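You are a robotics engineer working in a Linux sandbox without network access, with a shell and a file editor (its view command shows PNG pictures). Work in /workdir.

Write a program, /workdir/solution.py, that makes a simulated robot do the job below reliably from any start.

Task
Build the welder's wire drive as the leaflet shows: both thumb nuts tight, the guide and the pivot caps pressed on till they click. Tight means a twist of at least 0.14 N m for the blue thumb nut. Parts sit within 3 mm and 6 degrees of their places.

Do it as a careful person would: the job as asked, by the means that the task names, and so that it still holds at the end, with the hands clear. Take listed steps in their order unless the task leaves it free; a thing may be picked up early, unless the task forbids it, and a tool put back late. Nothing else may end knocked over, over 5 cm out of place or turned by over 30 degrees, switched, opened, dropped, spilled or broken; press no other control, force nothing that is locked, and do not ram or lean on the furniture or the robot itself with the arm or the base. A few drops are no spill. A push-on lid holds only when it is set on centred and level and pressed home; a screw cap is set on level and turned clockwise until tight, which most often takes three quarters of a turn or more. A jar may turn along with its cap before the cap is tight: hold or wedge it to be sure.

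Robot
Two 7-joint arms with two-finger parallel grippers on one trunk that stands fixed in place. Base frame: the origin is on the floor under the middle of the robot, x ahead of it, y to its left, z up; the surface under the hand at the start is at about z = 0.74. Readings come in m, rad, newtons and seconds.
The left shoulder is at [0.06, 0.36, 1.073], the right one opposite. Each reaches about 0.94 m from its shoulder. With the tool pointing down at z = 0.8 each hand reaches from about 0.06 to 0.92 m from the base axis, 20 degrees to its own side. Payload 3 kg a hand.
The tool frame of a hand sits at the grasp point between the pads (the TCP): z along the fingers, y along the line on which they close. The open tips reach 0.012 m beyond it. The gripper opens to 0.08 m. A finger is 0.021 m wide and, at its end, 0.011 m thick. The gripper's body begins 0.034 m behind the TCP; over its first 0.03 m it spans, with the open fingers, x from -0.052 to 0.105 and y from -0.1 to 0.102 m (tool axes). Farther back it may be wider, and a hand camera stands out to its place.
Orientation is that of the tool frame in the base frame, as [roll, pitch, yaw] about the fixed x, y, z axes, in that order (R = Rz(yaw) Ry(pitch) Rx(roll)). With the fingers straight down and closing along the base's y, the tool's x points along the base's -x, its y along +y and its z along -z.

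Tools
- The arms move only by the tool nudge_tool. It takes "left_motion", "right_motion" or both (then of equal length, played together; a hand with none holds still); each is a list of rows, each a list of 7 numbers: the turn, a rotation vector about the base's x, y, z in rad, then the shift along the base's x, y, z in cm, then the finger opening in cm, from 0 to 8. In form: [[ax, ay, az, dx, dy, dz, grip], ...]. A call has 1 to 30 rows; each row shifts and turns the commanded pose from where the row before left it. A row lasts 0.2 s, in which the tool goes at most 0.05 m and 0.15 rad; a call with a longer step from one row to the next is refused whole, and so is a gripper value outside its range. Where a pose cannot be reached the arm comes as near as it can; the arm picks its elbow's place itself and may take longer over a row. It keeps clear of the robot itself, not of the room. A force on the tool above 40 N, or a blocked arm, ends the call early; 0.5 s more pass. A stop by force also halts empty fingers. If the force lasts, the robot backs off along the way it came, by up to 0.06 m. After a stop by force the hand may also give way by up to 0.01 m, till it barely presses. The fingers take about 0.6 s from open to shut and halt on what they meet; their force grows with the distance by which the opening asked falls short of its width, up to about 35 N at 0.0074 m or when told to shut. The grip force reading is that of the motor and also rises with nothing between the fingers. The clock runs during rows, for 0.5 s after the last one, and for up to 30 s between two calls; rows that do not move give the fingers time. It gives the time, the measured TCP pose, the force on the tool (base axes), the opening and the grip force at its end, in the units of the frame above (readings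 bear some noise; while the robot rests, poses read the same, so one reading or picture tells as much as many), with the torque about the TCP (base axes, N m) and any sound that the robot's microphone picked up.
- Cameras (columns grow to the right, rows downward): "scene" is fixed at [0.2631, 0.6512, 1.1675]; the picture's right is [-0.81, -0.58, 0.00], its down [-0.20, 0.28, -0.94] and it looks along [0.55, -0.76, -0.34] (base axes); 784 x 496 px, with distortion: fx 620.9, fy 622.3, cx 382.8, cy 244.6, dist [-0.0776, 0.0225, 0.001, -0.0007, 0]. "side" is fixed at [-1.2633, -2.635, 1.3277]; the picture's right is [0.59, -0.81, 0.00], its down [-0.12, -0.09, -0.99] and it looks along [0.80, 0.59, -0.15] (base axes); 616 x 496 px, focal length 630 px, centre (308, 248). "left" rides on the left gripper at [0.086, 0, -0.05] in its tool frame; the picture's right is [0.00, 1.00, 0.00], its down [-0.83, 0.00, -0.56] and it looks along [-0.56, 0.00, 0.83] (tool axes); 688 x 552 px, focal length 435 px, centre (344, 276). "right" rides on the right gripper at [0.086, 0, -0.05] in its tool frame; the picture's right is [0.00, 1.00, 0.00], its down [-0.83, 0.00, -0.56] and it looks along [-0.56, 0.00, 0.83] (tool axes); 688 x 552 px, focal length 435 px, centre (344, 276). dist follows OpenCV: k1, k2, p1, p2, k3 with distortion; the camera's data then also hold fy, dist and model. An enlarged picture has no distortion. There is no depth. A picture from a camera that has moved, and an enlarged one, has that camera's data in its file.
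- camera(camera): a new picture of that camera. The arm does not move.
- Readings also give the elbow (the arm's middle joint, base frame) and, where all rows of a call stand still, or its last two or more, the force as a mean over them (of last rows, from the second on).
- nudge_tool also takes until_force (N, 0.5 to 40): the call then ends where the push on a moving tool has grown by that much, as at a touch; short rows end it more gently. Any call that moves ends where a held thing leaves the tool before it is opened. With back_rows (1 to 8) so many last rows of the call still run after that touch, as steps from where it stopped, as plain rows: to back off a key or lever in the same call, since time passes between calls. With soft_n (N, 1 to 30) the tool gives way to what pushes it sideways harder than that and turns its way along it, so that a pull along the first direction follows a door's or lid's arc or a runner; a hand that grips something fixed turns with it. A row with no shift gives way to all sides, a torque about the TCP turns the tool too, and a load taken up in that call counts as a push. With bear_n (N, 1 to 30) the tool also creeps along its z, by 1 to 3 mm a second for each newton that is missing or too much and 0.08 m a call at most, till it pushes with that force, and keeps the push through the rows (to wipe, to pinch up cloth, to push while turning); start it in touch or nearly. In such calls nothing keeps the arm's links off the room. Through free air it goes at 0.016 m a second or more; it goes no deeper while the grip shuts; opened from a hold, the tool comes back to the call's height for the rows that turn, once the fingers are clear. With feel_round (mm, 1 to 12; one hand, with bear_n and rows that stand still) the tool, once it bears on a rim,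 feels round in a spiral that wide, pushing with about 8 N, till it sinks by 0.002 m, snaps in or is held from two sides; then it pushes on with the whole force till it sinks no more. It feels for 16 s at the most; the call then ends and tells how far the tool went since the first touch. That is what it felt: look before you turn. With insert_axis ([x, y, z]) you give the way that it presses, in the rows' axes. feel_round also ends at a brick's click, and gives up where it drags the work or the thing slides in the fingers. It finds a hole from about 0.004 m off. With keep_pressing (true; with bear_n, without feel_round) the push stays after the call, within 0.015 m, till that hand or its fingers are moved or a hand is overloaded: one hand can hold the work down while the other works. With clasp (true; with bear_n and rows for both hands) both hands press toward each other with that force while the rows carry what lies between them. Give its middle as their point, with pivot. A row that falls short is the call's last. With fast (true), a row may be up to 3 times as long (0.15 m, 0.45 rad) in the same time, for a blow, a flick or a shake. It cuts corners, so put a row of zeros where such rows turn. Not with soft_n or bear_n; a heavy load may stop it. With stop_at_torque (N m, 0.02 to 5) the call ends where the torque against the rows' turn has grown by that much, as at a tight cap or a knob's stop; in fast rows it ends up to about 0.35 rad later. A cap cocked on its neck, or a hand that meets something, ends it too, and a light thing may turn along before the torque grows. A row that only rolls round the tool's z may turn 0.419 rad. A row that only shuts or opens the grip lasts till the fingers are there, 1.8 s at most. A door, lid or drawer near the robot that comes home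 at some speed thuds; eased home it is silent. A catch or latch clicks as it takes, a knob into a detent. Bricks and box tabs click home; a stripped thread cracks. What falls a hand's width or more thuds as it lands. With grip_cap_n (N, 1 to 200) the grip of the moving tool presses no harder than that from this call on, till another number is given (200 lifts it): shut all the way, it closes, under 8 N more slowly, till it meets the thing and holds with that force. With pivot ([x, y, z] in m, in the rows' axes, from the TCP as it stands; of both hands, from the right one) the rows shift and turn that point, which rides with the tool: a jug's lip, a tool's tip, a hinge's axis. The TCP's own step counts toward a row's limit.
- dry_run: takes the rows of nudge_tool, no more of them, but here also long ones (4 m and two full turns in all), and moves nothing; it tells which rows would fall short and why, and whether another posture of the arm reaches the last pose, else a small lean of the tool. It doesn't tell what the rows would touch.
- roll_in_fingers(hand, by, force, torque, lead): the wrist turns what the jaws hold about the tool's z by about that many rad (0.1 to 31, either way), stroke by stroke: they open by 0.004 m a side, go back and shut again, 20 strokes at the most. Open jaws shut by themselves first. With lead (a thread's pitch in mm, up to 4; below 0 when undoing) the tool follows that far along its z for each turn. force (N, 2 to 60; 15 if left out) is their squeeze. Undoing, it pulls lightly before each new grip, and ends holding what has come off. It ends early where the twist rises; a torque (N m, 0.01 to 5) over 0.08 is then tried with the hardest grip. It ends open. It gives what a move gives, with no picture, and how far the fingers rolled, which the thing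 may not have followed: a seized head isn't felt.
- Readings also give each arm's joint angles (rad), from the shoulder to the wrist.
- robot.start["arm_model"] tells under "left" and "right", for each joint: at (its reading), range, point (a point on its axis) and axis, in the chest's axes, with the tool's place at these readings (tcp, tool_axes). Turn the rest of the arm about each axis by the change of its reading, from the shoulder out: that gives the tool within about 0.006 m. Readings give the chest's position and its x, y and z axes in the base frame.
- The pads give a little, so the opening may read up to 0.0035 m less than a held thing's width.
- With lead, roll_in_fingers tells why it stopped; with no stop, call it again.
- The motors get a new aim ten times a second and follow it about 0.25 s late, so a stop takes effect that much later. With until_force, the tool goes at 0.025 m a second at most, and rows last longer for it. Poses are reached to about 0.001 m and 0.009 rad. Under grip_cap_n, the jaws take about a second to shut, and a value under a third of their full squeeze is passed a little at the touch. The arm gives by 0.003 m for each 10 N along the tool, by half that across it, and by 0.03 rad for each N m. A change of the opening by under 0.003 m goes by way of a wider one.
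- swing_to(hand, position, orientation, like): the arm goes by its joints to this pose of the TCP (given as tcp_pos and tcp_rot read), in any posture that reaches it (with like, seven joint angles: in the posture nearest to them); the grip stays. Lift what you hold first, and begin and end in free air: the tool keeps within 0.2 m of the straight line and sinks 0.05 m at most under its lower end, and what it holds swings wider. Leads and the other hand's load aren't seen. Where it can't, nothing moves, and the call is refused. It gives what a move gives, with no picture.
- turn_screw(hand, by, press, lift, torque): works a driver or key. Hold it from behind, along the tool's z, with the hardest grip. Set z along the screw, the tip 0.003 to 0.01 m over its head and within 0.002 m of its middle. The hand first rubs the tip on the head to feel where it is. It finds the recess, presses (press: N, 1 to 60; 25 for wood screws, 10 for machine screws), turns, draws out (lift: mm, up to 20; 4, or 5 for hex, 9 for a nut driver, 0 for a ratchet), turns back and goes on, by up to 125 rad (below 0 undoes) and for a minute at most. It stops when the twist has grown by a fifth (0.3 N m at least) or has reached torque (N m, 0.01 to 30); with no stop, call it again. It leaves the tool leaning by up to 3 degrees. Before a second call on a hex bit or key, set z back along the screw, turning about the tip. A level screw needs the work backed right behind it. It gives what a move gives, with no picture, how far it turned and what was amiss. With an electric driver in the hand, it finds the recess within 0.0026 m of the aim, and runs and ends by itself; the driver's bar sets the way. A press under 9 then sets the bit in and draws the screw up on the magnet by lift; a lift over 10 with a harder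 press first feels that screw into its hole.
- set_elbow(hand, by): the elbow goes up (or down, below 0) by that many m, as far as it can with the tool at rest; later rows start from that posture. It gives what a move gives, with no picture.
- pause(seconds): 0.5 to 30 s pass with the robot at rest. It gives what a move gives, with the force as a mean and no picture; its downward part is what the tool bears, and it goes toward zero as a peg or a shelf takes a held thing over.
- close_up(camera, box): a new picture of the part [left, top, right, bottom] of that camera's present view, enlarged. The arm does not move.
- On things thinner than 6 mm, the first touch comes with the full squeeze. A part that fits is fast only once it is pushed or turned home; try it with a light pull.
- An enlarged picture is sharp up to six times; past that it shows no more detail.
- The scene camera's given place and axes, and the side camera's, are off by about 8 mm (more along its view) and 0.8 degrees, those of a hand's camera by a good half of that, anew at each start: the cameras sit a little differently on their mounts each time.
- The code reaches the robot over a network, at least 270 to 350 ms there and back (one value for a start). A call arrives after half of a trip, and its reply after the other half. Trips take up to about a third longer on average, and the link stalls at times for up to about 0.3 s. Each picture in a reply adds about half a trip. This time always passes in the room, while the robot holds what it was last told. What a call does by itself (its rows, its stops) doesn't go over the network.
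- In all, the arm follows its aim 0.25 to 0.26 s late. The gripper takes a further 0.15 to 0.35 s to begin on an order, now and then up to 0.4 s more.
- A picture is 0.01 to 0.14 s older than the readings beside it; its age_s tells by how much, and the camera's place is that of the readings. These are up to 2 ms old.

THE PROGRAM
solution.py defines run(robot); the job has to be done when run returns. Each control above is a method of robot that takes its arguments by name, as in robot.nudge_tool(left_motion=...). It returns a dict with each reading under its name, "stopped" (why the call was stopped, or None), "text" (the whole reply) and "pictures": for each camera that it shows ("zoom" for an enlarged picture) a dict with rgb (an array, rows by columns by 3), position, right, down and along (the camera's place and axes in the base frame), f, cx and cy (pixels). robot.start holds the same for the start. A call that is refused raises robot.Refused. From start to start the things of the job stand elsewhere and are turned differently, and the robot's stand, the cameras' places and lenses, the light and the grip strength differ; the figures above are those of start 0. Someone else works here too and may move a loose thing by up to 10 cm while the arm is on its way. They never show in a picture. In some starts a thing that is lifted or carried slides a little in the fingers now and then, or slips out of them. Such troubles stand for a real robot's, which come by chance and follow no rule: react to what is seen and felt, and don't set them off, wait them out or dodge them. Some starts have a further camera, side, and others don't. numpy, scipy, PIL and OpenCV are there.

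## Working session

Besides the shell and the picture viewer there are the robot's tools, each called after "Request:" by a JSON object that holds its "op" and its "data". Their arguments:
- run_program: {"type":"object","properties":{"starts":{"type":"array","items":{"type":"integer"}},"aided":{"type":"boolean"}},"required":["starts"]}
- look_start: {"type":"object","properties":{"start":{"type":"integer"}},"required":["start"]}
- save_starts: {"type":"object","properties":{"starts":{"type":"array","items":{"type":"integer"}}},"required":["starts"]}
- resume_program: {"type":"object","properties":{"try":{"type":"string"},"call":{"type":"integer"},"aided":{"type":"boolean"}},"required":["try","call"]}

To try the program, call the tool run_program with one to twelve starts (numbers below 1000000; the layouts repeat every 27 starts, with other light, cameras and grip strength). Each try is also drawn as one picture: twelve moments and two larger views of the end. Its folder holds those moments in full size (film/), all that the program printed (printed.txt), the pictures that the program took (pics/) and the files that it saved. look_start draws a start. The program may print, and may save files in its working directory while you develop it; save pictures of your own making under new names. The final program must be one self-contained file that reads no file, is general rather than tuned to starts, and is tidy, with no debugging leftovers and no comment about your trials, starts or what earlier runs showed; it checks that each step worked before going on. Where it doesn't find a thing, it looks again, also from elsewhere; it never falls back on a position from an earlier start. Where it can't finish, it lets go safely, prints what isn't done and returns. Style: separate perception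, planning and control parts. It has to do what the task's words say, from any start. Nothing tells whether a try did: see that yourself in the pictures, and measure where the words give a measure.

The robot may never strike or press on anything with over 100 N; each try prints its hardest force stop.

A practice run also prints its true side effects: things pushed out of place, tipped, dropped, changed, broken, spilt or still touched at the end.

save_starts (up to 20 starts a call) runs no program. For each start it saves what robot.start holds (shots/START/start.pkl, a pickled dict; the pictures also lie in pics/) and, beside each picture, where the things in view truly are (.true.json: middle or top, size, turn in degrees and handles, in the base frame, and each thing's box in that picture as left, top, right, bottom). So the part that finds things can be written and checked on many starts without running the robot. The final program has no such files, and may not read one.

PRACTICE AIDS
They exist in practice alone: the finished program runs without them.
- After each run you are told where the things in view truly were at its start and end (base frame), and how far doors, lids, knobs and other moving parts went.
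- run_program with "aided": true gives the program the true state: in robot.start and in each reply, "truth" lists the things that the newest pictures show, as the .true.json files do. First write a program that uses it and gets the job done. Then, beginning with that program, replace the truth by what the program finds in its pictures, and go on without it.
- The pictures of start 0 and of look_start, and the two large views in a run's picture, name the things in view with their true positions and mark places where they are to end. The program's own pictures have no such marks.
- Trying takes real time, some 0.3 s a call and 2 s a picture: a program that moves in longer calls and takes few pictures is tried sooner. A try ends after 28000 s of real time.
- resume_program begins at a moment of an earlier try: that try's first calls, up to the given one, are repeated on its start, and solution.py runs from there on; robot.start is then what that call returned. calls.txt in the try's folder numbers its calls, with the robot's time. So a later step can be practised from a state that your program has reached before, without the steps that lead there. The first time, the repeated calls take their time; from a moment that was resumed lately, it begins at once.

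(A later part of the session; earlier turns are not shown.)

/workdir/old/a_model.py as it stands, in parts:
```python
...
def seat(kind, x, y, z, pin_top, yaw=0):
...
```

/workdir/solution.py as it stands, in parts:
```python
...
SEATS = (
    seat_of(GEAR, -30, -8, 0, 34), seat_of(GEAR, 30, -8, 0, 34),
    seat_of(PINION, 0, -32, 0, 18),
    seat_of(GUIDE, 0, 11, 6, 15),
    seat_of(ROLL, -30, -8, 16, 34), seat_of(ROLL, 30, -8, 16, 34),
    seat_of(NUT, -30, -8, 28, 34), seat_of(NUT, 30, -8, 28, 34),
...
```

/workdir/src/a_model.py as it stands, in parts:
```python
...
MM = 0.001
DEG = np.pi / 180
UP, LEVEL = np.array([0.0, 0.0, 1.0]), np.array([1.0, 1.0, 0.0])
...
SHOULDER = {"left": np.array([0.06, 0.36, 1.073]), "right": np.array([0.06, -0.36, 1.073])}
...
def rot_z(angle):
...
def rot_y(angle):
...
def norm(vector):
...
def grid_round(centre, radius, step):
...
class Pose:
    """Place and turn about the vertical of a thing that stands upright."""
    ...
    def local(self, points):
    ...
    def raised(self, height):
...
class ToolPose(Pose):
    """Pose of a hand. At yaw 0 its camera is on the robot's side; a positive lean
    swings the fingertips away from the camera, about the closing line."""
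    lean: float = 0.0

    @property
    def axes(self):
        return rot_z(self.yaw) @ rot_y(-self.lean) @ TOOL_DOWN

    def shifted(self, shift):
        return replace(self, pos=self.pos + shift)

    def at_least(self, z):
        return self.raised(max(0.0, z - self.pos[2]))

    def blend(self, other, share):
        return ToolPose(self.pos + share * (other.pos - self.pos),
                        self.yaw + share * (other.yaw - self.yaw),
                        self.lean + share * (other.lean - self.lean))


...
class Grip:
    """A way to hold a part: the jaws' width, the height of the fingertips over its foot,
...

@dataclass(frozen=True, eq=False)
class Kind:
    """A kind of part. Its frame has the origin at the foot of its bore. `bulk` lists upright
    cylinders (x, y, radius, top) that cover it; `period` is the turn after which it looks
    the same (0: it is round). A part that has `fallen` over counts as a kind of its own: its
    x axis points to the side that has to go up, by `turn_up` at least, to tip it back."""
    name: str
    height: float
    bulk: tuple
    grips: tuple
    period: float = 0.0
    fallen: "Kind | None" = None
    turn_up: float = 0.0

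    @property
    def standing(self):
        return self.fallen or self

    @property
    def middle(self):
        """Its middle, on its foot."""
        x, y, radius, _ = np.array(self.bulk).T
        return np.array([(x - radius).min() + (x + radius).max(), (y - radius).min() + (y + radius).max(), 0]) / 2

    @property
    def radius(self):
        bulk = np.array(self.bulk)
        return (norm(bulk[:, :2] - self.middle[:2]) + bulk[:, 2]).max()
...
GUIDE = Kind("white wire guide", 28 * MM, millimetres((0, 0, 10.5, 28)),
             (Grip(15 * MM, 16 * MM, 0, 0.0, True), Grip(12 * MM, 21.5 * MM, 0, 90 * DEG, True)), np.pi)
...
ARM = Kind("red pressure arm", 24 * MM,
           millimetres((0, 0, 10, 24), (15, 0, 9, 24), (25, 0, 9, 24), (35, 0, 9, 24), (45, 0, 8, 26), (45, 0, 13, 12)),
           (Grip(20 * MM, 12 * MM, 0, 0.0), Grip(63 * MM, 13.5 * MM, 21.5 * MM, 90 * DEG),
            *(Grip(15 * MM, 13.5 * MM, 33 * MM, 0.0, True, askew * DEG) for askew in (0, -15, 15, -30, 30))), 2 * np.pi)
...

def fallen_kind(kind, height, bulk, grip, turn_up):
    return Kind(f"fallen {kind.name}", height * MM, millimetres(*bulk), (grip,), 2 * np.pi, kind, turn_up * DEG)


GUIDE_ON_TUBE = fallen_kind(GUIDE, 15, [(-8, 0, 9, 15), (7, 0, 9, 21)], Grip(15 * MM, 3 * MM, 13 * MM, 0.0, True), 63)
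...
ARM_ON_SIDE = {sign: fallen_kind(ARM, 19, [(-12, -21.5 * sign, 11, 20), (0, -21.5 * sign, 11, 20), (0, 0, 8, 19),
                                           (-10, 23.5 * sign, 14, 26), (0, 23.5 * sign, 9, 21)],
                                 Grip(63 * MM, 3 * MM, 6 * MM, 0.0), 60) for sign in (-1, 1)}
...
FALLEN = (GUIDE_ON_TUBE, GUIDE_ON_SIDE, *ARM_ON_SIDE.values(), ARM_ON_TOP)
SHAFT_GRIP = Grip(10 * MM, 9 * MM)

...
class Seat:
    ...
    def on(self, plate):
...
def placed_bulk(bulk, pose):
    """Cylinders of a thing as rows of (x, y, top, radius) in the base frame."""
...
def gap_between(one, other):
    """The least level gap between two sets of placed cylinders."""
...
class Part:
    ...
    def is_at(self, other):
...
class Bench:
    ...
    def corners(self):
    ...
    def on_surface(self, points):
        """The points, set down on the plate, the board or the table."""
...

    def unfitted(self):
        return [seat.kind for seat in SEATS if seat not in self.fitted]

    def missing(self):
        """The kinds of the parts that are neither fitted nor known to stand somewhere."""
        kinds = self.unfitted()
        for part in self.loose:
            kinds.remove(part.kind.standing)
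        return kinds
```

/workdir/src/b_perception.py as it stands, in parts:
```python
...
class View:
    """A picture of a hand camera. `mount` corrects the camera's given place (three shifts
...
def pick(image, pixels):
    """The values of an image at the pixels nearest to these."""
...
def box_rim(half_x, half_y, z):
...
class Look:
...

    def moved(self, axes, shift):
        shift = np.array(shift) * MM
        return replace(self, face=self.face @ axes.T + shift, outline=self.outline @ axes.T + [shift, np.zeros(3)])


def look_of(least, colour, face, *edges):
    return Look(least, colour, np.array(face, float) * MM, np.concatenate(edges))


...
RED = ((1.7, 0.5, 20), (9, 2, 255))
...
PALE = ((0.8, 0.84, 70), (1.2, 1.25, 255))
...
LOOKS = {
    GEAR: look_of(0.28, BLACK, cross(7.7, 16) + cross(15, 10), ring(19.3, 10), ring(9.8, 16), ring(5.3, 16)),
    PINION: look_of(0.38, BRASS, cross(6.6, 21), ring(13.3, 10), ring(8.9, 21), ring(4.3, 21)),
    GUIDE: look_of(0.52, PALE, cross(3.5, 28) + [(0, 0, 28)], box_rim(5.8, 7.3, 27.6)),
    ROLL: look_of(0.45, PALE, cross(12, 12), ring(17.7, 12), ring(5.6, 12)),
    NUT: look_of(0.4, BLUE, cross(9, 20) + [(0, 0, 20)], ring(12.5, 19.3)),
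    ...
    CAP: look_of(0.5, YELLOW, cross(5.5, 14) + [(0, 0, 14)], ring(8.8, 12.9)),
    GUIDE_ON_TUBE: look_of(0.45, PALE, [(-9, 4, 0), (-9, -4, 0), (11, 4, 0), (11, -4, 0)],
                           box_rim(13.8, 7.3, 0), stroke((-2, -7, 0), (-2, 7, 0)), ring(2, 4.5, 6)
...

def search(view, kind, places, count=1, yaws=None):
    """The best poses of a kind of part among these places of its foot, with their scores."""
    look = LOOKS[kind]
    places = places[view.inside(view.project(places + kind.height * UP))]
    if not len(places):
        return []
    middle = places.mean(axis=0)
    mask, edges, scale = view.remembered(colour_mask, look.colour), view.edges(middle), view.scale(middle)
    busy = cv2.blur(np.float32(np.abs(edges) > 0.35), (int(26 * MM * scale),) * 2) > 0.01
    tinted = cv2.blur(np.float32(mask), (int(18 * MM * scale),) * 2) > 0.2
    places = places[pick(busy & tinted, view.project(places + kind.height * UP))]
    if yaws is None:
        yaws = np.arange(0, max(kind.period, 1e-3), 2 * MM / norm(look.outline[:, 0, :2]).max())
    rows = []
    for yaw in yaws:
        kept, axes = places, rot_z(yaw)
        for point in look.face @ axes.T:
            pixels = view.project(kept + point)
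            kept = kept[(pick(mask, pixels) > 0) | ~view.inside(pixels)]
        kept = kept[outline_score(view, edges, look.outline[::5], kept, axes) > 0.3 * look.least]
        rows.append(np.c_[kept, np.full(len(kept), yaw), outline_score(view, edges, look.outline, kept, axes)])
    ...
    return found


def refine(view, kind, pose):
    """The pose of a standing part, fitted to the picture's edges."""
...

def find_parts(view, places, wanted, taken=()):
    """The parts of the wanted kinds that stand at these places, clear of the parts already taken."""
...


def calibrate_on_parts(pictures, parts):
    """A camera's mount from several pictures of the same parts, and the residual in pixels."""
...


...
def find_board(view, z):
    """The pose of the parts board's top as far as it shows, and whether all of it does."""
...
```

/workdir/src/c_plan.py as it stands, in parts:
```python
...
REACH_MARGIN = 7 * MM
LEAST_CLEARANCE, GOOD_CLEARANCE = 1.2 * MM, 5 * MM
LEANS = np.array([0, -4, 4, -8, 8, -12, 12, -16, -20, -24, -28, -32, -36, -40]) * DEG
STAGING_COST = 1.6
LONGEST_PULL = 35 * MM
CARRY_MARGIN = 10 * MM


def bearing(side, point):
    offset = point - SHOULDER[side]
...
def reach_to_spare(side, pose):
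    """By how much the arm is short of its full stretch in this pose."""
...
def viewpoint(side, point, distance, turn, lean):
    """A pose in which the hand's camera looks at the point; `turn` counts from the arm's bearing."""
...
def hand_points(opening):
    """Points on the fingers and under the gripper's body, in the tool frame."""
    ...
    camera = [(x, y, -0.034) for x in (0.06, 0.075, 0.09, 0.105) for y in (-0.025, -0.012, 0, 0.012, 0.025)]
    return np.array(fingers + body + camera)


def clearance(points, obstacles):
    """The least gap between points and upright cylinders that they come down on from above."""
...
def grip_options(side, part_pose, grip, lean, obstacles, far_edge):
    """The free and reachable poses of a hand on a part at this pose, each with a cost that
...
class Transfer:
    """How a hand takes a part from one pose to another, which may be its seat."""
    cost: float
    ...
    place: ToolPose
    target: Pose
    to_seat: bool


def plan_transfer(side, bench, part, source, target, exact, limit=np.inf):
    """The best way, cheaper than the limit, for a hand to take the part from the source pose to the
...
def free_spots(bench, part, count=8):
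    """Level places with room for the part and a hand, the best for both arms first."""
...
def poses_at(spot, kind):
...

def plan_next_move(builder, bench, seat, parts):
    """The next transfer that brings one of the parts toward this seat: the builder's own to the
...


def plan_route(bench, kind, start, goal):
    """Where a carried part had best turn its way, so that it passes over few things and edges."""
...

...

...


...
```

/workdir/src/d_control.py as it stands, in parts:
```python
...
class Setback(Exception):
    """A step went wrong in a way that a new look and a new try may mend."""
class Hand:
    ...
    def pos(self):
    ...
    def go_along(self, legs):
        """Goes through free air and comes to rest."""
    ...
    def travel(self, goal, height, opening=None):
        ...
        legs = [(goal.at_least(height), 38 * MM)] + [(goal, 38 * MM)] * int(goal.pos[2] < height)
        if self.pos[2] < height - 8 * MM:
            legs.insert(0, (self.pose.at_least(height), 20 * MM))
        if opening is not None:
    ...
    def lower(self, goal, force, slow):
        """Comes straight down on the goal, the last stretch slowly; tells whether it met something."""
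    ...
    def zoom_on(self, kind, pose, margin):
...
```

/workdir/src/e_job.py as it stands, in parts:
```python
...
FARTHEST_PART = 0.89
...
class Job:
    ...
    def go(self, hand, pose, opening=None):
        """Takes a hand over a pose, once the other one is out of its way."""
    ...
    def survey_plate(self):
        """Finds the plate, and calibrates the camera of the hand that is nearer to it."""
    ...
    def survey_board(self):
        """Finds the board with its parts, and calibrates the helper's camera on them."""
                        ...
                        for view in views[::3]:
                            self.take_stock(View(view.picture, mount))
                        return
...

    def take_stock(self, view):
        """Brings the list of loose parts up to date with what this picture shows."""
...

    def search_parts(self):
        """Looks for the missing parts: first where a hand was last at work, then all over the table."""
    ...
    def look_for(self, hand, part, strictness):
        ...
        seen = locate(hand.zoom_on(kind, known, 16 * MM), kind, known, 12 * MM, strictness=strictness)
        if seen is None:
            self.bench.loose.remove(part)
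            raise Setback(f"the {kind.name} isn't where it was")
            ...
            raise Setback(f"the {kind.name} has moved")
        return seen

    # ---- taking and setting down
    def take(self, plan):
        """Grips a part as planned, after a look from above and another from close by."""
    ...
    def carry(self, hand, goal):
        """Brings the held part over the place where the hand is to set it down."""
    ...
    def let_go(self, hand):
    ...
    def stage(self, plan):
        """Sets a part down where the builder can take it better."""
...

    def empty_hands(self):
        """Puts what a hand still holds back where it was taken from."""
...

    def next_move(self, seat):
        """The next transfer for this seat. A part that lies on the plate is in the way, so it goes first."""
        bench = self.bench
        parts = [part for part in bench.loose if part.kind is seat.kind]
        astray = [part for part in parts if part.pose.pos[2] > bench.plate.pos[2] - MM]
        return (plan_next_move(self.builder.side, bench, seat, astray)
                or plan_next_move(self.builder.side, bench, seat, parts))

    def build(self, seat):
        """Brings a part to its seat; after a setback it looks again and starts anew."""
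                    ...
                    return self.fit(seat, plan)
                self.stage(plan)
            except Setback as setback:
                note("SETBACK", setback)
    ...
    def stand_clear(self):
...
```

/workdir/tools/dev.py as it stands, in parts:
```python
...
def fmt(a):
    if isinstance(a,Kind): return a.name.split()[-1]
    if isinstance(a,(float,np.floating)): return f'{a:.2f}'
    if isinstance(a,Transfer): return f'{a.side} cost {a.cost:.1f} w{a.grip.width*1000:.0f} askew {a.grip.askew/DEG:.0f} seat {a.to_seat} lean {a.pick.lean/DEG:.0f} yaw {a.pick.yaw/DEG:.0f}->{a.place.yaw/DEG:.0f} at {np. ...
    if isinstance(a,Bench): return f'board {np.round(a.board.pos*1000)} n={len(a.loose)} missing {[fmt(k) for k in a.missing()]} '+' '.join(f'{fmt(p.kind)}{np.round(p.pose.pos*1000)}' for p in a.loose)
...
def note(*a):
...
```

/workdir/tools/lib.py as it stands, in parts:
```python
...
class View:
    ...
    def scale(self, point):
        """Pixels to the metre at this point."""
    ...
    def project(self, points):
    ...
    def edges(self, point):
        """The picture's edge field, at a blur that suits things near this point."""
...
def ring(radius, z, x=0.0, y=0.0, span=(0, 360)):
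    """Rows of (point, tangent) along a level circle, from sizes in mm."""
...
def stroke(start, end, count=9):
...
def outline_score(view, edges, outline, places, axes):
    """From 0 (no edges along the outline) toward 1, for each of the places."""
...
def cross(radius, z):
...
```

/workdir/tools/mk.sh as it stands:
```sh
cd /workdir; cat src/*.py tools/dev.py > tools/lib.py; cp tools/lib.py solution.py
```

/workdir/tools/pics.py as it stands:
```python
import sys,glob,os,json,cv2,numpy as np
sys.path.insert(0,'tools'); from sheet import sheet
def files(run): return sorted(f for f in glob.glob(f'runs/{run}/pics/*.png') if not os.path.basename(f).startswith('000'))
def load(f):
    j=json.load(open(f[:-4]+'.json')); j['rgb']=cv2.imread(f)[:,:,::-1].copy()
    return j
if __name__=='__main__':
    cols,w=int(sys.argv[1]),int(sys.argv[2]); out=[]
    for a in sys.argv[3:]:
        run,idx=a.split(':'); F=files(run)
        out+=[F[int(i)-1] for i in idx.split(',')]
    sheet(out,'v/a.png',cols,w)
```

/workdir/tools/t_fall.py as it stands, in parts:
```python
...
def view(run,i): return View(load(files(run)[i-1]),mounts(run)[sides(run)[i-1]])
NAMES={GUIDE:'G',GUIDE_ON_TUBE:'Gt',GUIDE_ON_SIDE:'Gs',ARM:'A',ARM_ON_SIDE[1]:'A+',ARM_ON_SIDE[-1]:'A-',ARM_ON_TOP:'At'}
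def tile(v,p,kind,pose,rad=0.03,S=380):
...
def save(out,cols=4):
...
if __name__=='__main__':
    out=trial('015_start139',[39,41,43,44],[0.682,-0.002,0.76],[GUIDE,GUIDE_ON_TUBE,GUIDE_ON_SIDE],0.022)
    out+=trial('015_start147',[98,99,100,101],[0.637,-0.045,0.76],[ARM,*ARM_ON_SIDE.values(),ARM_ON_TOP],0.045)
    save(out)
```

View /workdir/v/a.png

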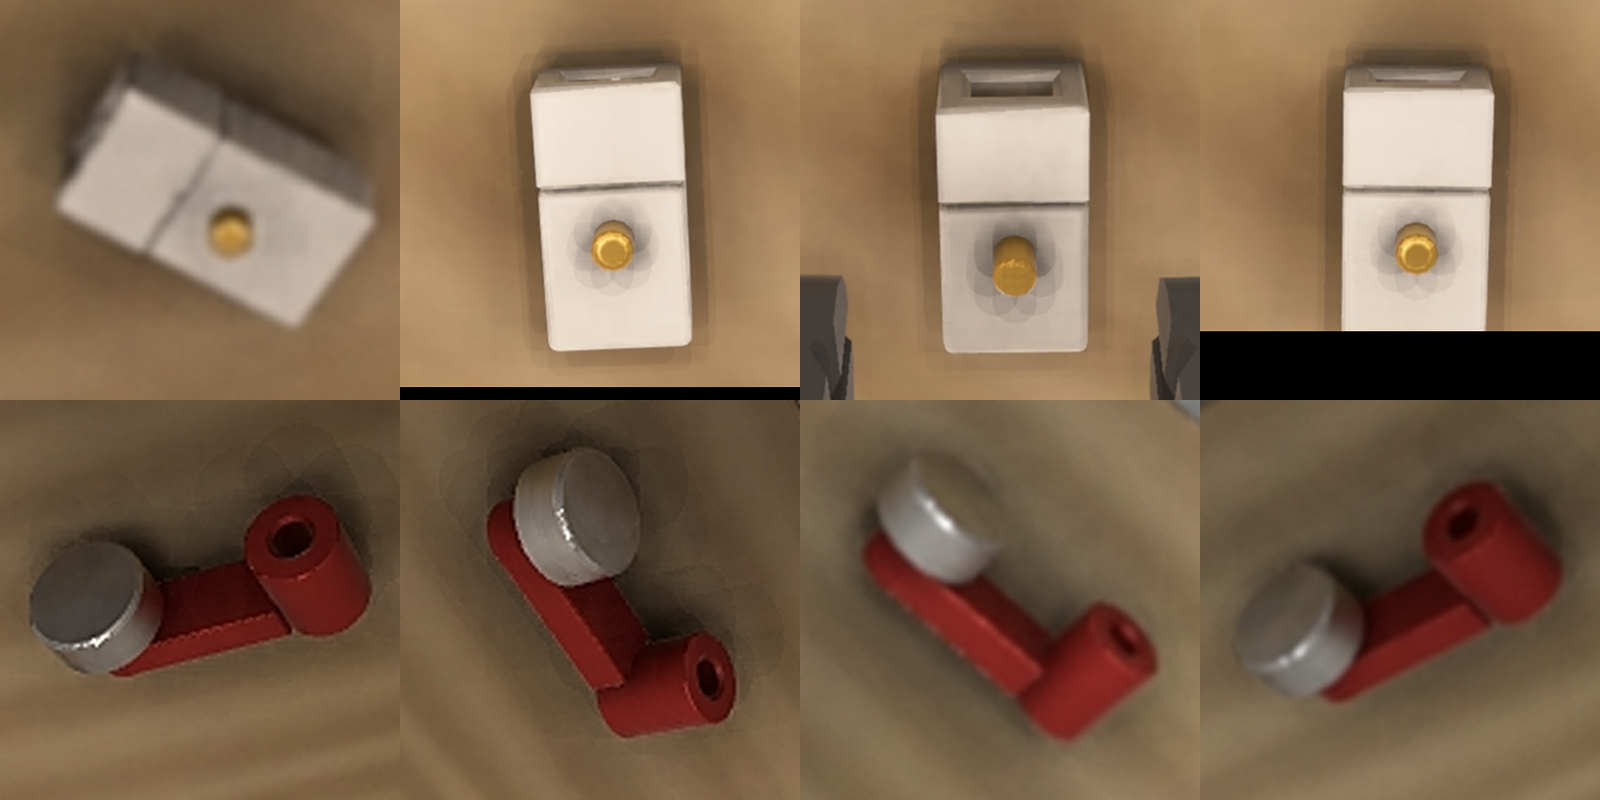

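```bash
cd /workdir && cat > tools/t_fall3.py <<'E'
from t_fall import *
def untile(v,p,rad,S,xy):
    uv=v.project(p); r=rad*v.scale(p); k=S/2/r
    return (np.array(xy,float)-S/2)/k+uv
def tri(obs):
    f=least_squares(lambda x:np.concatenate([(v.project(x)-px)/v.scale(x)*1000 for v,px in obs]),[0.68,0,0.77],x_scale=1e-3)
    return f.x,np.abs(f.fun).max()
p=np.array([0.682,-0.002,0.770]); V=[view('015_start139',i) for i in (39,41,43)]
pts={'sockR':[(128,88),(281,85),(288,108)],'sockL':[(58,207),(132,92),(136,112)],'stepR':[(222,135),(285,182),(288,201)],'stepL':[(147,252),(137,188),(138,205)],
'topR':[(375,217),(292,344),(287,348)],'topL':[(297,326),(149,349),(144,351)],'tube':[(230,235),(212,250),(214,273)]}
R={}
for n,xy in pts.items():
    R[n],e=tri([(v,untile(v,p,0.021,400,q)) for v,q in zip(V,xy)])
top=(R['topR']+R['topL'])/2; so=(R['sockR']+R['sockL'])/2
P=Pose(np.r_[((top+so)/2)[:2],0.76],np.arctan2(*(top-so)[1::-1])); print(P.pos*1000,P.yaw/DEG)
for n in R: print(n,P.local(R[n])*1000)
p=np.array([0.637,-0.045,0.772]); V=[view('015_start147',i) for i in (98,99,100,101)]
pts={'bore':[(291,138),(308,278),(321,238),(263,120)],'roller':[(92,194),(203,115),(143,88),(86,210)]}
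for n,xy in pts.items():
    R[n],e=tri([(v,untile(v,p,0.042,400,q)) for v,q in zip(V,xy)]); print(n,R[n]*1000,e)
print(norm(R['bore']-R['roller']))
# full 6-DOF
foot=np.concatenate([ring(9.8,0),ring(4.2,0),ring(12.6,0.3,45)])
x=R['roller']-R['bore']; x/=norm(x); side=np.cross(UP,x); side/=norm(side); up=np.cross(x,side)
res=[]
for a in range(0,360,3):
    z=np.cos(a*DEG)*up+np.sin(a*DEG)*side; ax=np.column_stack([x,np.cross(z,x),z])
    res.append((np.mean([outline_score(v,v.edges(p),foot,R['bore'],ax) for v in V]),a,ax))
s,a,ax=max(res,key=lambda r:r[0]); print(s,a,ax)
E
cd tools && python3 t_fall3.py
```

```text
[680.66  -1.04 760.  ] 31.085079604548664
sockR [-13.38   7.5   10.89]
sockL [-13.12  -7.5   11.07]
stepR [-3.44  7.54 13.77]
stepL [-3.28 -7.58 13.92]
topR [12.99  7.46 19.11]
topL [13.51 -7.46 18.68]
tube [ 0.67 -0.05 19.32]
bore [631.71 -18.9  778.15] 0.9701482444881889
roller [621.32 -62.76 774.29] 3.57110710128503
0.04523506240205089
0.4161957136287004 285 [[-0.23  0.23 -0.95]
 [-0.97 -0.14  0.2 ]
 [-0.09  0.96  0.26]]
```

```bash
cd /workdir && cat > tools/t_fall4.py <<'E'
from t_fall import *
from scipy.optimize import minimize
p=np.array([0.637,-0.045,0.772]); V=[view('015_start147',i) for i in (98,99,100,101)]
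def axes_of(sign,tilt,pitch):
    flat=np.array([[0,0,1],[sign,0,0],[0,sign,0.]])   # columns: images of x,y,z
    return Rotation.from_euler('yx',[(tilt-90)*DEG,sign*pitch*DEG]).as_matrix()@flat
def outl(sign):
    return np.concatenate([ring(9.8,0),ring(4.2,0),ring(12.6,0.3,45),ring(9.8,24,span=(90*sign-60,90*sign+60)),ring(12.8,12,45,span=(90*sign-60,90*sign+60)),
       stroke((8,7.5*sign,23),(45,7.5*sign,23),14),stroke((8,7.5*sign,13),(33,7.5*sign,13),10)])
best=None
for sign in (-1,1):
  O=outl(sign)
  for tilt in (105,112,120):
    def pl(x): return x[:3]*MM, rot_z(x[3]*DEG)@axes_of(sign,x[4],x[5])
    f=lambda x:-np.mean([outline_score(v,v.edges(p),O,*pl(x)) for v in V])
    x0=np.array([631.7,-18.9,778.2,-13.3 if sign<0 else 166.7,tilt,-3.])
    r=minimize(f,x0,method='Nelder-Mead',options=dict(initial_simplex=np.vstack([x0,x0+np.diag([1,1,1,2,4,2.])]),maxfev=600))
    print(sign,r.x,-r.fun)
    if best is None or r.fun<best[0]: best=(r.fun,O,pl(r.x))
_,O,(pos,ax)=best; out=[]
for v in V:
    im=tile(v,p,None,None,0.042,400); uv=v.project(p); k=200/(0.042*v.scale(p))
    for q in v.project(pos+O[:,0]@ax.T): cv2.circle(im,tuple(np.int32((q-uv)*k+200)),1,(0,255,0),-1)
    out.append(im)
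save(out)
E
cd tools && python3 t_fall4.py; cd ..; grep -c "has moved" runs/01[3-6]*/notes.txt | tr '\n' ' '
```

```text
-1 [631.11 -18.16 778.36 -15.1  109.49  -3.12] 0.5493380031004719
-1 [631.26 -18.37 778.66 -15.11 112.81  -2.1 ] 0.5418502812815125
-1 [631.83 -18.33 777.5  -15.3  112.88  -0.55] 0.5414135882663299
1 [631.06 -17.83 779.59 167.79  80.58  -2.77] 0.2919463851183848
1 [635.61 -20.66 779.07 157.8  124.06  -1.77] 0.148994911469859
1 [632.97 -19.64 779.66 161.65 126.62  -4.14] 0.17656244095608414
runs/013_start108/notes.txt:3 runs/013_start113/notes.txt:0 runs/013_start126/notes.txt:1 runs/013_start9/notes.txt:0 runs/014_start29/notes.txt:0 runs/014_start36/notes.txt:0 runs/014_start49/notes.txt:0 runs/014_start53/notes.txt:0 runs/015_start138/notes.txt:0 runs/015_start139/notes.txt:12 runs/015_start141/notes.txt:0 runs/015_start142/notes.txt:0 runs/015_start143/notes.txt:0 runs/015_start145/notes.txt:0 runs/015_start147/notes.txt:1 runs/015_start148/notes.txt:0 runs/015_start149/notes.txt:0 runs/015_start150/notes.txt:0 runs/015_start151/notes.txt:0 runs/015_start152/notes.txt:1 runs/016_start142/notes.txt:0 runs/016_start143/notes.txt:0 runs/016_start145/notes.txt:0 runs/016_start147/notes.txt:0 runs/016_start151/notes.txt:1 runs/016_start9/notes.txt:1 
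```

View /workdir/v/a.png

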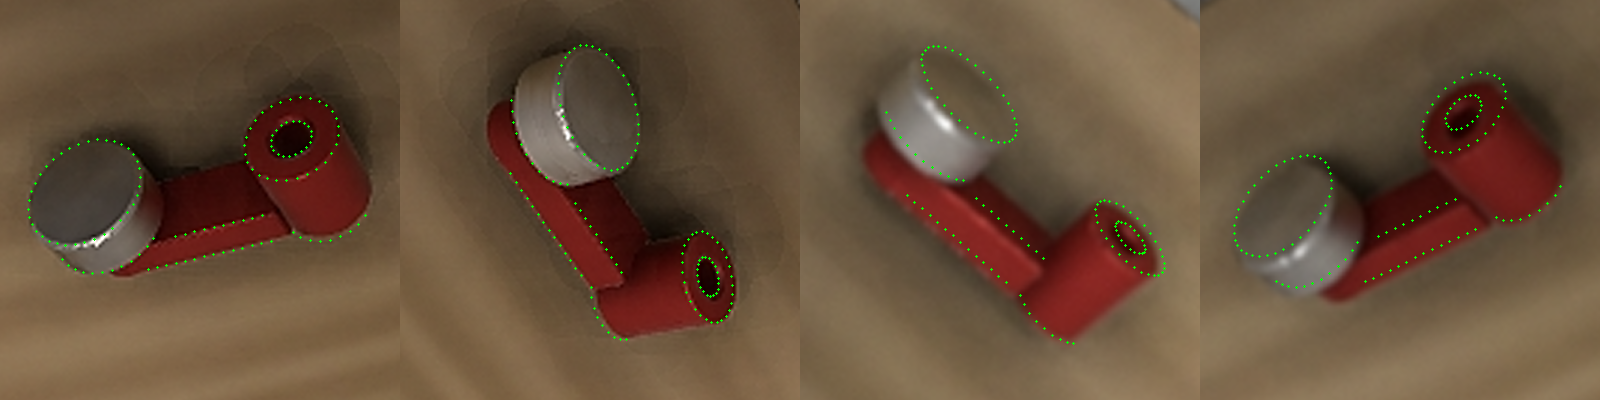

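```bash
cd /workdir && cp -r src old/src_016b && python3 - <<'E'
import re
def sub(path, old, new, count=1):
    s=open(path).read()
    assert s.count(old)>=1, (path, old[:60])
    open(path,'w').write(s.replace(old,new,count))
def between(path, a, b, new):
    s=open(path).read(); i=s.index(a); j=s.index(b,i)
    open(path,'w').write(s[:i]+new+s[j:])
A='src/a_model.py'
between(A,'@dataclass(frozen=True, eq=False)\nclass Kind:','    @property\n    def middle','''@dataclass(frozen=True, eq=False)
class Fall:
    """How a part of some kind lies when it has fallen over: its axes and its foot in a level
    frame whose x axis points to the side that has to go up, by `turn_up`, to tip it back."""
    kind: "Kind"
    axes: np.ndarray
    foot: np.ndarray
    turn_up: float


@dataclass(frozen=True, eq=False)
class Kind:
    """A kind of part. Its frame has the origin at the foot of its bore. `bulk` lists upright
    cylinders (x, y, radius, top) that cover it; `period` is the turn after which it looks
    the same (0: it is round). Each way of lying after a `fall` counts as a kind of its own."""
    name: str
    height: float
    bulk: tuple
    grips: tuple
    period: float = 0.0
    fall: Fall | None = None

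    @property
    def standing(self):
        return self.fall.kind if self.fall else self

''')
between(A,'def fallen_kind(','SHAFT_GRIP =','''def fallen_kind(kind, turns, foot, turn_up, grip):
    """From the turns about z, y and x and the turn back in degrees, and the foot's place in mm."""
    fall = Fall(kind, Rotation.from_euler("zyx", turns, degrees=True).as_matrix(), np.array(foot) * MM, turn_up * DEG)
    balls = [(fall.foot + fall.axes @ [x, y, z], radius) for x, y, radius, top in kind.bulk
             for z in (min(radius, top / 2), max(top - radius, top / 2))]
    bulk = tuple((x, y, radius, z + radius) for (x, y, z), radius in balls)
    return Kind(f"fallen {kind.name}", max(row[3] for row in bulk), bulk, (grip,), 2 * np.pi, fall)


GUIDES_ON_TUBE = (fallen_kind(GUIDE, (0, 73.5, 0), (-13.4, 0, 5.2), 66, Grip(15 * MM, 4 * MM, 11 * MM, 0.0, True)),
                  fallen_kind(GUIDE, (0, 112, 0), (-13, 0, 15.6), 40, Grip(15 * MM, 4 * MM, 0.0, 0.0, True)))
GUIDE_ON_SIDE = fallen_kind(GUIDE, (90, 90, 0), (-14, 0, 7.5), 76, Grip(12 * MM, 2 * MM, 18 * MM, 0.0, True))
ARMS_ON_SIDE = tuple(fallen_kind(ARM, (90 * sign, tilt, slope * sign), (x, -21.5 * sign, z), turn_up,
                                 Grip(63 * MM, 2 * MM, 15 * MM, 0.0))
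                     for sign in (-1, 1) for tilt, slope, x, z, turn_up in ((90, 3.8, -12, 10, 66), (112, -2.5, -11, 18.4, 35)))
ARM_ON_TOP = fallen_kind(ARM, (90, 180, 2.5), (0, -24, 24), 78, Grip(68 * MM, 12 * MM, 0.0, 0.0))
FALLEN = (*GUIDES_ON_TUBE, GUIDE_ON_SIDE, *ARMS_ON_SIDE, ARM_ON_TOP)
''')
sub(A,'''    def unfitted(self):''','''    def knows(self, part):
        return any(part.is_at(known) for known in self.loose)

    def unfitted(self):''')
sub(A,'''        """The kinds of the parts that are neither fitted nor known to stand somewhere."""''','''        """The kinds of the parts that are neither fitted nor known to be somewhere."""''')

B='src/b_perception.py'
between(B,'    def moved(self, axes, shift):','def look_of','''    def moved(self, axes, shift=np.zeros(3)):
        return replace(self, face=self.face @ axes.T + shift, outline=self.outline @ axes.T + [shift, np.zeros(3)])


''')
between(B,'    GUIDE_ON_TUBE: look_of(','def search(','''}


def upper_side(kind):
    """The look of the side that a fallen part turns up, in the part's own frame."""
    if kind is ARM_ON_TOP:
        return look_of(0.42, RED, cross(7.5, 0) + [(22, 0, 13)], ring(9.8, 0), ring(4.2, 0), ring(12.6, 0.3, 45),
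                       *(stroke((9, y, 13), (33, y, 13)) for y in (-7.4, 7.4)))
    if kind in ARMS_ON_SIDE:
        up = np.sign(kind.fall.axes[2, 1])
        rims = ((9.8, 0, 0), (9.8, 24, 0), (12.6, 0.3, 45), (12.8, 12, 45))
        return look_of(0.36, RED, [(38, 7 * up, 18), (20, 7 * up, 18), (0, 9 * up, 6), (0, 9 * up, 18)],
                       *(ring(*rim, span=(90 * up - 70, 90 * up + 70)) for rim in rims),
                       stroke((8, 7.5 * up, 23), (45, 7.5 * up, 23), 16), stroke((8, 7.5 * up, 13), (33, 7.5 * up, 13)))
    if kind is GUIDE_ON_SIDE:
        half_width, level, spin = 5.8, 7.5, -90
        tube = [stroke((x, y, -level), (x, 1.4 * y, -level), 3) for x in (0, 4) for y in (-7, 7)]
        tube += [stroke((0, y, -level), (4, y, -level), 4) for y in (-10, 10)]
    else:
        half_width, level, spin, tube = 7.3, 6, 0, [ring(1.9, 4, 2)]
    face = look_of(0.5, PALE, [(x, y, 0) for x in (-9, 10) for y in (-3, 3)],
                   box_rim(13.8, half_width, 0), stroke((-3.6, -half_width, 0), (-3.6, half_width, 0), 14), *tube)
    return face.moved(rot_y(-90 * DEG), np.array([-level, 0, 14]) * MM).moved(rot_z(spin * DEG))


LOOKS |= {kind: upper_side(kind).moved(kind.fall.axes, kind.fall.foot) for kind in FALLEN}


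''')
between(B,'def find_parts(','def calibrate_on_parts','''def find_parts(view, places, wanted, taken=(), fallen=()):
    """The parts of the wanted kinds that stand at these places, or lie there in one of the fallen
    ways, clear of the parts already taken."""
    seen = [(score - LOOKS[kind].least, Part(kind, pose))
            for kind in (*dict.fromkeys(wanted), *fallen) for pose, score in search(view, kind, places, 5)]
    parts = []
    for margin, part in sorted(seen, key=lambda pair: -pair[0]):
        room = wanted.count(part.kind.standing) > sum(other.kind.standing is part.kind.standing for other in parts)
        if margin > 0 and room and all(gap_between(part.bulk, other.bulk) > -6 * MM for other in [*parts, *taken]):
            parts.append(Part(part.kind, refine(view, part.kind, part.pose)))
    return parts


def identify(views, kinds, middle):
    """The part of one of these kinds near this point on which two pictures agree best, or None."""
    best, found = -0.04, None
    for kind, (view, other) in product(kinds, permutations(views)):
        for pose, score in search(view, kind, grid_round(middle, 18 * MM + norm(kind.middle), 0.8 * MM)):
            yaws = pose.yaw + np.array([-4, -2, 0, 2, 4] if kind.period else [0]) * DEG
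            for _, second_score in search(other, kind, grid_round(pose.pos, 2.4 * MM, 0.8 * MM), yaws=yaws):
                margin = (score + second_score) / 2 - LOOKS[kind].least
                note("identify", kind, score, second_score, pose.pos / MM, pose.yaw / DEG)
                if margin > best:
                    best, found = margin, Part(kind, refine(view, kind, pose))
    return found


''')

C='src/c_plan.py'
sub(C,'CARRY_MARGIN = 10 * MM\n','''CARRY_MARGIN = 10 * MM
STEEPEST_LEAN, TIPPING_ROOM = -60 * DEG, 20 * MM
TIPPING_YAWS = {"left": np.array([-120, -100, -140]) * DEG, "right": np.array([120, 100, 140]) * DEG}
''')
sub(C,'    return np.array(fingers + body + camera)','''    back = [(-0.052, y, z) for y in (-0.04, 0, 0.04) for z in (-0.04, -0.07, -0.1)]
    return np.array(fingers + body + camera + back)''')
sub(C,'''    """How a hand takes a part from one pose to another, which may be its seat."""''','''    """How a hand takes a part from one pose to another, which may be its seat. A fallen part that
    is tipped up on the way has no target pose."""''')
sub(C,'''    target: Pose
    to_seat: bool''','''    target: Pose | None
    to_seat: bool''')
between(C,'def plan_next_move(','def plan_route(','''def plan_tipping(bench, part, source, limit):
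    """The best way, cheaper than the limit, to tip a fallen part up: a hand takes it from the source
    pose with its camera toward the part's top, and leans over backward at a free spot."""
    kind, grip, obstacles = part.kind, part.kind.grips[0], bench.obstacles(but=part)
    picks = [(side, pose, cost + abs(lean) / (16 * DEG) + max(0.0, LEANS.min() - lean + kind.fall.turn_up) / (8 * DEG))
             for side, lean in product(SHOULDER, np.array([20, 10, 0]) * DEG) if lean - kind.fall.turn_up >= STEEPEST_LEAN
             for pose, cost in grip_options(side, source, grip, lean, obstacles, bench.far_edge)
             if np.cos(pose.yaw - source.yaw) < 0]
    balls, hand, best = placed_bulk(kind.bulk, source), hand_points(grip.opening), None
    for (side, pick_pose, pick_cost), (rank, spot) in product(picks, enumerate(free_spots(bench, part) if picks else ())):
        held = (balls[:, :3] - balls[:, 3:] * UP - pick_pose.pos) @ pick_pose.axes
        for turn in TIPPING_YAWS[side] if pick_cost + 0.1 * rank < limit else ():
            place = ToolPose(spot, bearing(side, spot) + turn, pick_pose.lean - kind.fall.turn_up)
            centres = held @ place.axes.T
            place = place.shifted(-np.r_[centres[:, :2].mean(axis=0), (centres[:, 2] - balls[:, 3]).min()])
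            poses = (place, replace(place.raised(TIPPING_ROOM), lean=pick_pose.lean))
            points = np.concatenate([pose.pos + hand @ pose.axes.T for pose in poses])
            gap = min(clearance(points, obstacles), points[:, 2].min() - bench.table_z)
            cost = pick_cost + 0.1 * rank + max(0.0, 2 * GOOD_CLEARANCE - gap) / (4 * MM) + 0.1 * abs(place.yaw - pick_pose.yaw)
            if cost < limit and gap > GOOD_CLEARANCE and all(reach_to_spare(side, pose) > REACH_MARGIN for pose in poses):
                best, limit = Transfer(cost, part, side, grip, pick_pose, place, None, False), cost
    return best


def plan_next_move(builder, bench, seat, parts):
    """The next transfer that brings one of the parts toward this seat: the builder's own to the seat,
    one that tips a fallen part up, or one to a spot that suits these better. None if there is no way."""
    def plan_onward(part, source, limit):
        if part.kind.fall:
            return plan_tipping(bench, part, source, limit)
        return plan_transfer(builder, bench, part, source, seat.on(bench.plate), True, limit)

    best, least = None, np.inf
    for part in parts:
        best = plan_onward(part, part.pose, least) or best
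        least = best.cost if best else least
    for part in parts if least > STAGING_COST else ():
        for rank, spot in enumerate(free_spots(bench, part)):
            for pose in poses_at(spot, part.kind) if rank < 3 or best is None else ():
                cost = STAGING_COST + 0.2 * rank
                onward = plan_onward(part, pose, least - cost)
                for side in SHOULDER if onward else ():
                    staging = plan_transfer(side, bench, part, part.pose, pose, False, (least - cost - onward.cost) / 0.4)
                    if staging:
                        best, least = staging, cost + onward.cost + 0.4 * staging.cost
    return best


''')

J='src/e_job.py'
sub(J,'self.take_stock(View(view.picture, mount))','self.take_stock(View(view.picture, mount), untouched=True)')
between(J,'    def take_stock(','    def search_parts(','''    def take_stock(self, view, untouched=False):
        """Brings the list of loose parts up to date with what this picture shows. A part that turns
        up off the board, or may have fallen over, is looked at from close by."""
        bench = self.bench
        board, whole = find_board(view, bench.board.pos[2])
        if whole:
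            bench.board = board
        places = grid_round(bench.corners().mean(axis=0), 0.38, 1.2 * MM)
        places = places[np.minimum(*(norm(places[:, :2] - at[:2]) for at in SHOULDER.values())) < FARTHEST_PART]
        fitted = [Part(seat.kind, seat.on(bench.plate)) for seat in bench.fitted]
        fallen = [kind for kind in FALLEN if kind.standing in bench.missing() and not untouched]
        seen = find_parts(view, bench.on_surface(places), bench.unfitted(), fitted, fallen)
        unseen = [known for known in bench.loose if not any(known.is_at(part) for part in seen)]
        for part in seen:
            kind = part.kind.standing
            may_lie = not untouched and any(other.standing is kind for other in FALLEN)
            if not bench.knows(part) and (may_lie or abs(part.pose.pos[2] - bench.board.pos[2]) > MM):
                part = self.examine(part)
            if part and not bench.knows(part):
                stale = [known for known in unseen if known.kind.standing is kind and known in bench.loose]
                if kind not in bench.missing() and stale:
                    bench.loose.remove(min(stale, key=lambda known: norm(known.pose.pos - part.pose.pos)))
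                if kind in bench.missing():
                    bench.loose.append(part)
        note("stock", bench)

    def examine(self, part):
        """The part as it shows from close by and from two sides, or None if it is none."""
        middle, views = part.pose.place(part.kind.middle), []
        hand = min(self.hands.values(), key=lambda hand: norm(SHOULDER[hand.side] - middle))
        for turn in (50, -40):
            self.go(hand, viewpoint(hand.side, middle, 0.2, turn * DEG, 0.0))
            views.append(hand.zoom_on(part.kind, part.pose, 22 * MM))
        return identify(views, [kind for kind in LOOKS if kind.standing is part.kind.standing], middle)

''')
between(J,'        if seen is None:\n            self.bench.loose.remove(part)','        return seen\n','''        if seen is None or norm(seen.pos - known.pos) > 4 * MM or abs(seen.yaw - known.yaw) > 6 * DEG:
            self.bench.loose.remove(part)
            raise Setback(f"the {kind.name} isn't where it was")
''')
sub(J,'''    def empty_hands(self):''','''    def tip_up(self, plan):
        """Tips a fallen part back toward its foot and lets go of it; the next look shows how it stands."""
        hand, over = self.hands[plan.side], plan.place.raised(TIPPING_ROOM)
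        self.take(plan)
        self.carry(hand, replace(over, lean=plan.pick.lean))
        hand.go_along([(replace(over, lean=plan.pick.lean), 15 * MM), (over, 15 * MM)])
        hand.lower(plan.place.raised(-5 * MM), force=2.5, slow=15 * MM)
        note("tipped", (hand.pos - plan.place.pos) / MM, hand.pose.lean / DEG)
        self.let_go(hand)

    def empty_hands(self):''')
between(J,'    def next_move(','    def build(self','''    def next_move(self, seat):
        """The next transfer for this seat. A part that has fallen over, or onto the plate, goes first."""
        bench = self.bench
        parts = [part for part in bench.loose if part.kind.standing is seat.kind]
        astray = [part for part in parts if part.kind.fall or part.pose.pos[2] > bench.plate.pos[2] - MM]
        return (plan_next_move(self.builder.side, bench, seat, astray)
                or plan_next_move(self.builder.side, bench, seat, parts))

''')
sub(J,'''                self.stage(plan)
''','''                if plan.target:
                    self.stage(plan)
                else:
                    self.tip_up(plan)
''')
D='src/d_control.py'
sub(D,'''        if self.pos[2] < height - 8 * MM:
            legs.insert(0''','''        if self.pose.lean < LEANS.min() - DEG:
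            legs.insert(0, (replace(self.pose.at_least(height), lean=0.0), 20 * MM))
        if self.pos[2] < height - 8 * MM:
            legs.insert(0''')
sub('tools/dev.py',"if isinstance(a,Kind): return a.name.split()[-1]","if isinstance(a,Kind): return a.name.split()[-1]+(f'F{FALLEN.index(a)}' if a.fall else '')")
sub('tools/dev.py',"to {np.round(a.target.pos*1000)}'","to {np.round((a.target or a.place).pos*1000)} {fmt(a.part.kind) if a.part.kind.fall else str()} {str() if a.target else a.place.lean/DEG}'")
sub('tools/t_fall.py',"NAMES={GUIDE:'G',GUIDE_ON_TUBE:'Gt',GUIDE_ON_SIDE:'Gs',ARM:'A',ARM_ON_SIDE[1]:'A+',ARM_ON_SIDE[-1]:'A-',ARM_ON_TOP:'At'}","NAMES={k:fmt(k) for k in LOOKS}\nGS=[k for k in LOOKS if k.standing is GUIDE]; AS=[k for k in LOOKS if k.standing is ARM]")
sub('tools/t_fall.py',"[GUIDE,GUIDE_ON_TUBE,GUIDE_ON_SIDE]","GS")
sub('tools/t_fall.py',"[ARM,*ARM_ON_SIDE.values(),ARM_ON_TOP]","AS")
E
sh tools/mk.sh && cd tools && python3 t_fall.py
```

```text
39 [('guide', np.float64(0.69), [662.9, -3.7], 28), ('guideF0', np.float64(0.66), [681.7, -0.5], 31), ('guideF1', np.float64(0.41), [681.5, 0.1], 213), ('guideF2', np.float64(0.37), [678.8, -1.4], 36)]
41 [('guide', np.float64(0.81), [666.0, -9.3], 31), ('guideF0', np.float64(0.8), [682.0, -0.1], 32), ('guideF1', np.float64(0.55), [677.2, -2.9], 31), ('guideF2', np.float64(0.39), [679.1, 0.1], 31)]
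43 [('guide', np.float64(0.73), [658.6, -14.1], 124), ('guideF0', np.float64(0.79), [682.4, -0.1], 31), ('guideF1', np.float64(0.53), [668.9, -8.3], 31), ('guideF2', np.float64(0.35), [686.4, 0.1], 210)]
44 [('guide', np.float64(0.78), [665.9, -10.7], 31), ('guideF0', np.float64(0.81), [681.8, -0.1], 31), ('guideF1', np.float64(0.55), [677.1, -3.0], 33), ('guideF2', np.float64(0.39), [680.9, -2.9], 31)]
98 [('arm', np.float64(0.35), [628.5, -16.0], 270), ('armF3', np.float64(0.35), [639.5, -42.0], 351), ('armF4', np.float64(0.61), [636.1, -41.8], 346), ('armF5', np.float64(0.22), [648.7, -42.7], 175), ('armF6', np.float64(0.26), [641.1, -38.5], 176), ('armF7', np.float64(0.26), [631.0, -40.1], 152)]
99 [('arm', np.float64(0.19), [642.0, -26.7], 260), ('armF3', np.float64(0.39), [638.4, -42.8], 348), ('armF4', np.float64(0.66), [636.1, -41.2], 345), ('armF5', np.float64(0.25), [642.7, -38.2], 173), ('armF6', np.float64(0.26), [639.1, -33.4], 340), ('armF7', np.float64(0.28), [633.7, -47.8], 158)]
100 [('arm', np.float64(0.22), [636.3, -23.0], 279), ('armF3', np.float64(0.56), [639.6, -45.3], 348), ('armF4', np.float64(0.6), [637.0, -43.2], 345), ('armF5', np.float64(0.31), [642.9, -35.2], 167), ('armF6', np.float64(0.33), [648.6, -43.8], 186), ('armF7', np.float64(0.29), [635.7, -46.9], 179)]
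101 [('arm', np.float64(0.29), [645.5, -18.7], 254), ('armF3', np.float64(0.4), [640.0, -43.2], 350), ('armF4', np.float64(0.55), [637.0, -43.5], 346), ('armF5', np.float64(0.25), [645.5, -41.6], 183), ('armF6', np.float64(0.29), [646.1, -41.0], 168), ('armF7', np.float64(0.3), [634.1, -42.6], 152)]
```

View /workdir/v/a.png

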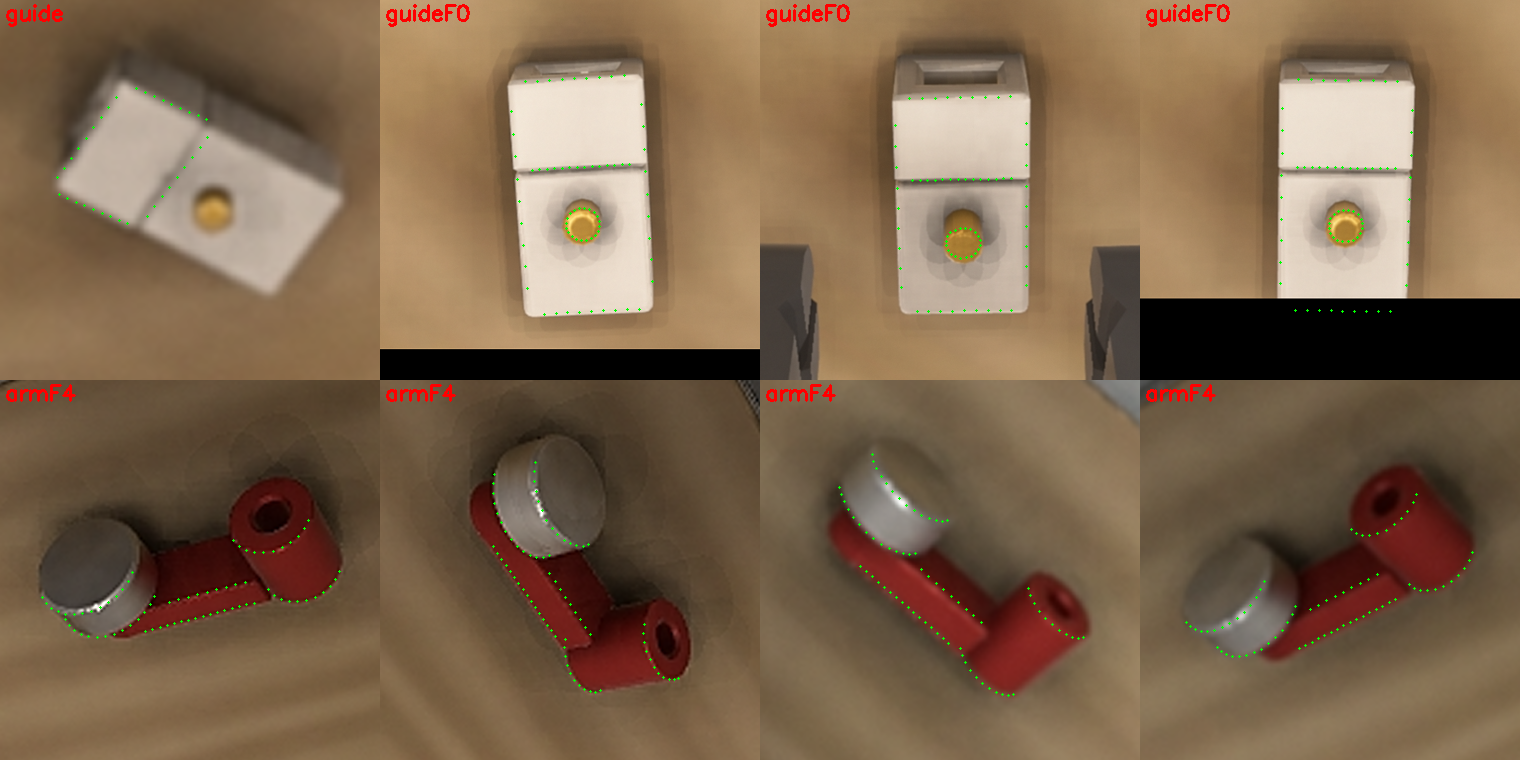

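```bash
cd /workdir && sed -i 's/grid_round(middle, 18 \* MM + norm(kind.middle), 0.8 \* MM)/grid_round(middle, 26 * MM + norm(kind.middle), 0.8 * MM)/' src/b_perception.py && sed -i 's/views.append(hand.zoom_on(part.kind, part.pose, 22 \* MM))/views.append(hand.zoom_on(part.kind, part.pose, 28 * MM))/' src/e_job.py && cat > tools/topple.py <<'E'

def topple(job,kind,grip,rng):
    bench=job.bench; best=None
    for part in [p for p in bench.loose if p.kind is kind]:
        for side in SHOULDER:
            for lean in (-36,-28,-20):
                for pose,cost in grip_options(side,part.pose,grip,lean*DEG,bench.obstacles(but=part),bench.far_edge):
                    c=cost+(lean+36)/8+rng.random()
                    if best is None or c<best[0]: best=(c,part,side,pose)
    if best is None: return False
    _,part,side,pose=best; hand=job.hands[side]; spot=free_spots(bench,part)[0]
    job.take(Transfer(0,part,side,grip,pose,pose,part.pose,False))
    goal=ToolPose(spot+UP*rng.uniform(0.04,0.055),bearing(side,spot)+rng.uniform(-1,1),pose.lean)
    job.carry(hand,goal)
    hand.go_along([(goal.raised(0.03),0.015),(replace(goal.raised(0.03),lean=30*DEG),0.015)])
    hand.lower(replace(goal.raised(-0.012),lean=30*DEG),force=3,slow=0.01)
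    job.let_go(hand); return True
def run(robot):
    job=Job(robot); job.survey_plate(); job.survey_board()
    rng=np.random.default_rng(int(job.bench.plate.pos[0]*1e6))
    for kind,grip in ((GUIDE,GUIDE.grips[0]),(ARM,ARM.grips[1]),(GUIDE,GUIDE.grips[1]),(ARM,ARM.grips[1])):
        try:
            job.empty_hands()
            if not topple(job,kind,grip,rng): print('no topple',kind.name); continue
        except Setback as s: print('topple setback',s)
        seat=[s for s in SEATS if s.kind is kind][0]; log=[]
        for k in range(9):
            try:
                job.empty_hands()
                if job.bench.missing(): job.search_parts()
                if job.bench.missing(): log.append('MISSING'); break
                lying=[p for p in job.bench.loose if p.kind.fall]
                if not lying: log.append('stands'); break
                plan=plan_next_move(job.builder.side,job.bench,seat,lying); note('PLAN',kind,plan)
                if plan is None: log.append('NOPLAN '+fmt(lying[0].kind)); break
                log.append(fmt(plan.part.kind)+(' stage' if plan.target else f' tip{plan.pick.lean/DEG:.0f}'))
                job.stage(plan) if plan.target else job.tip_up(plan)
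            except Setback as s: note('SETBACK',s); log.append(str(s)[:70])
        print(kind.name,log,'pic',NPIC[0])
        if log[-1]!='stands': break
    job.stand_clear()
E
sh tools/mk.sh && cat tools/topple.py >> solution.py && python3 -c "import solution" && rm -f notes.txt
```

```text
(no output)
```

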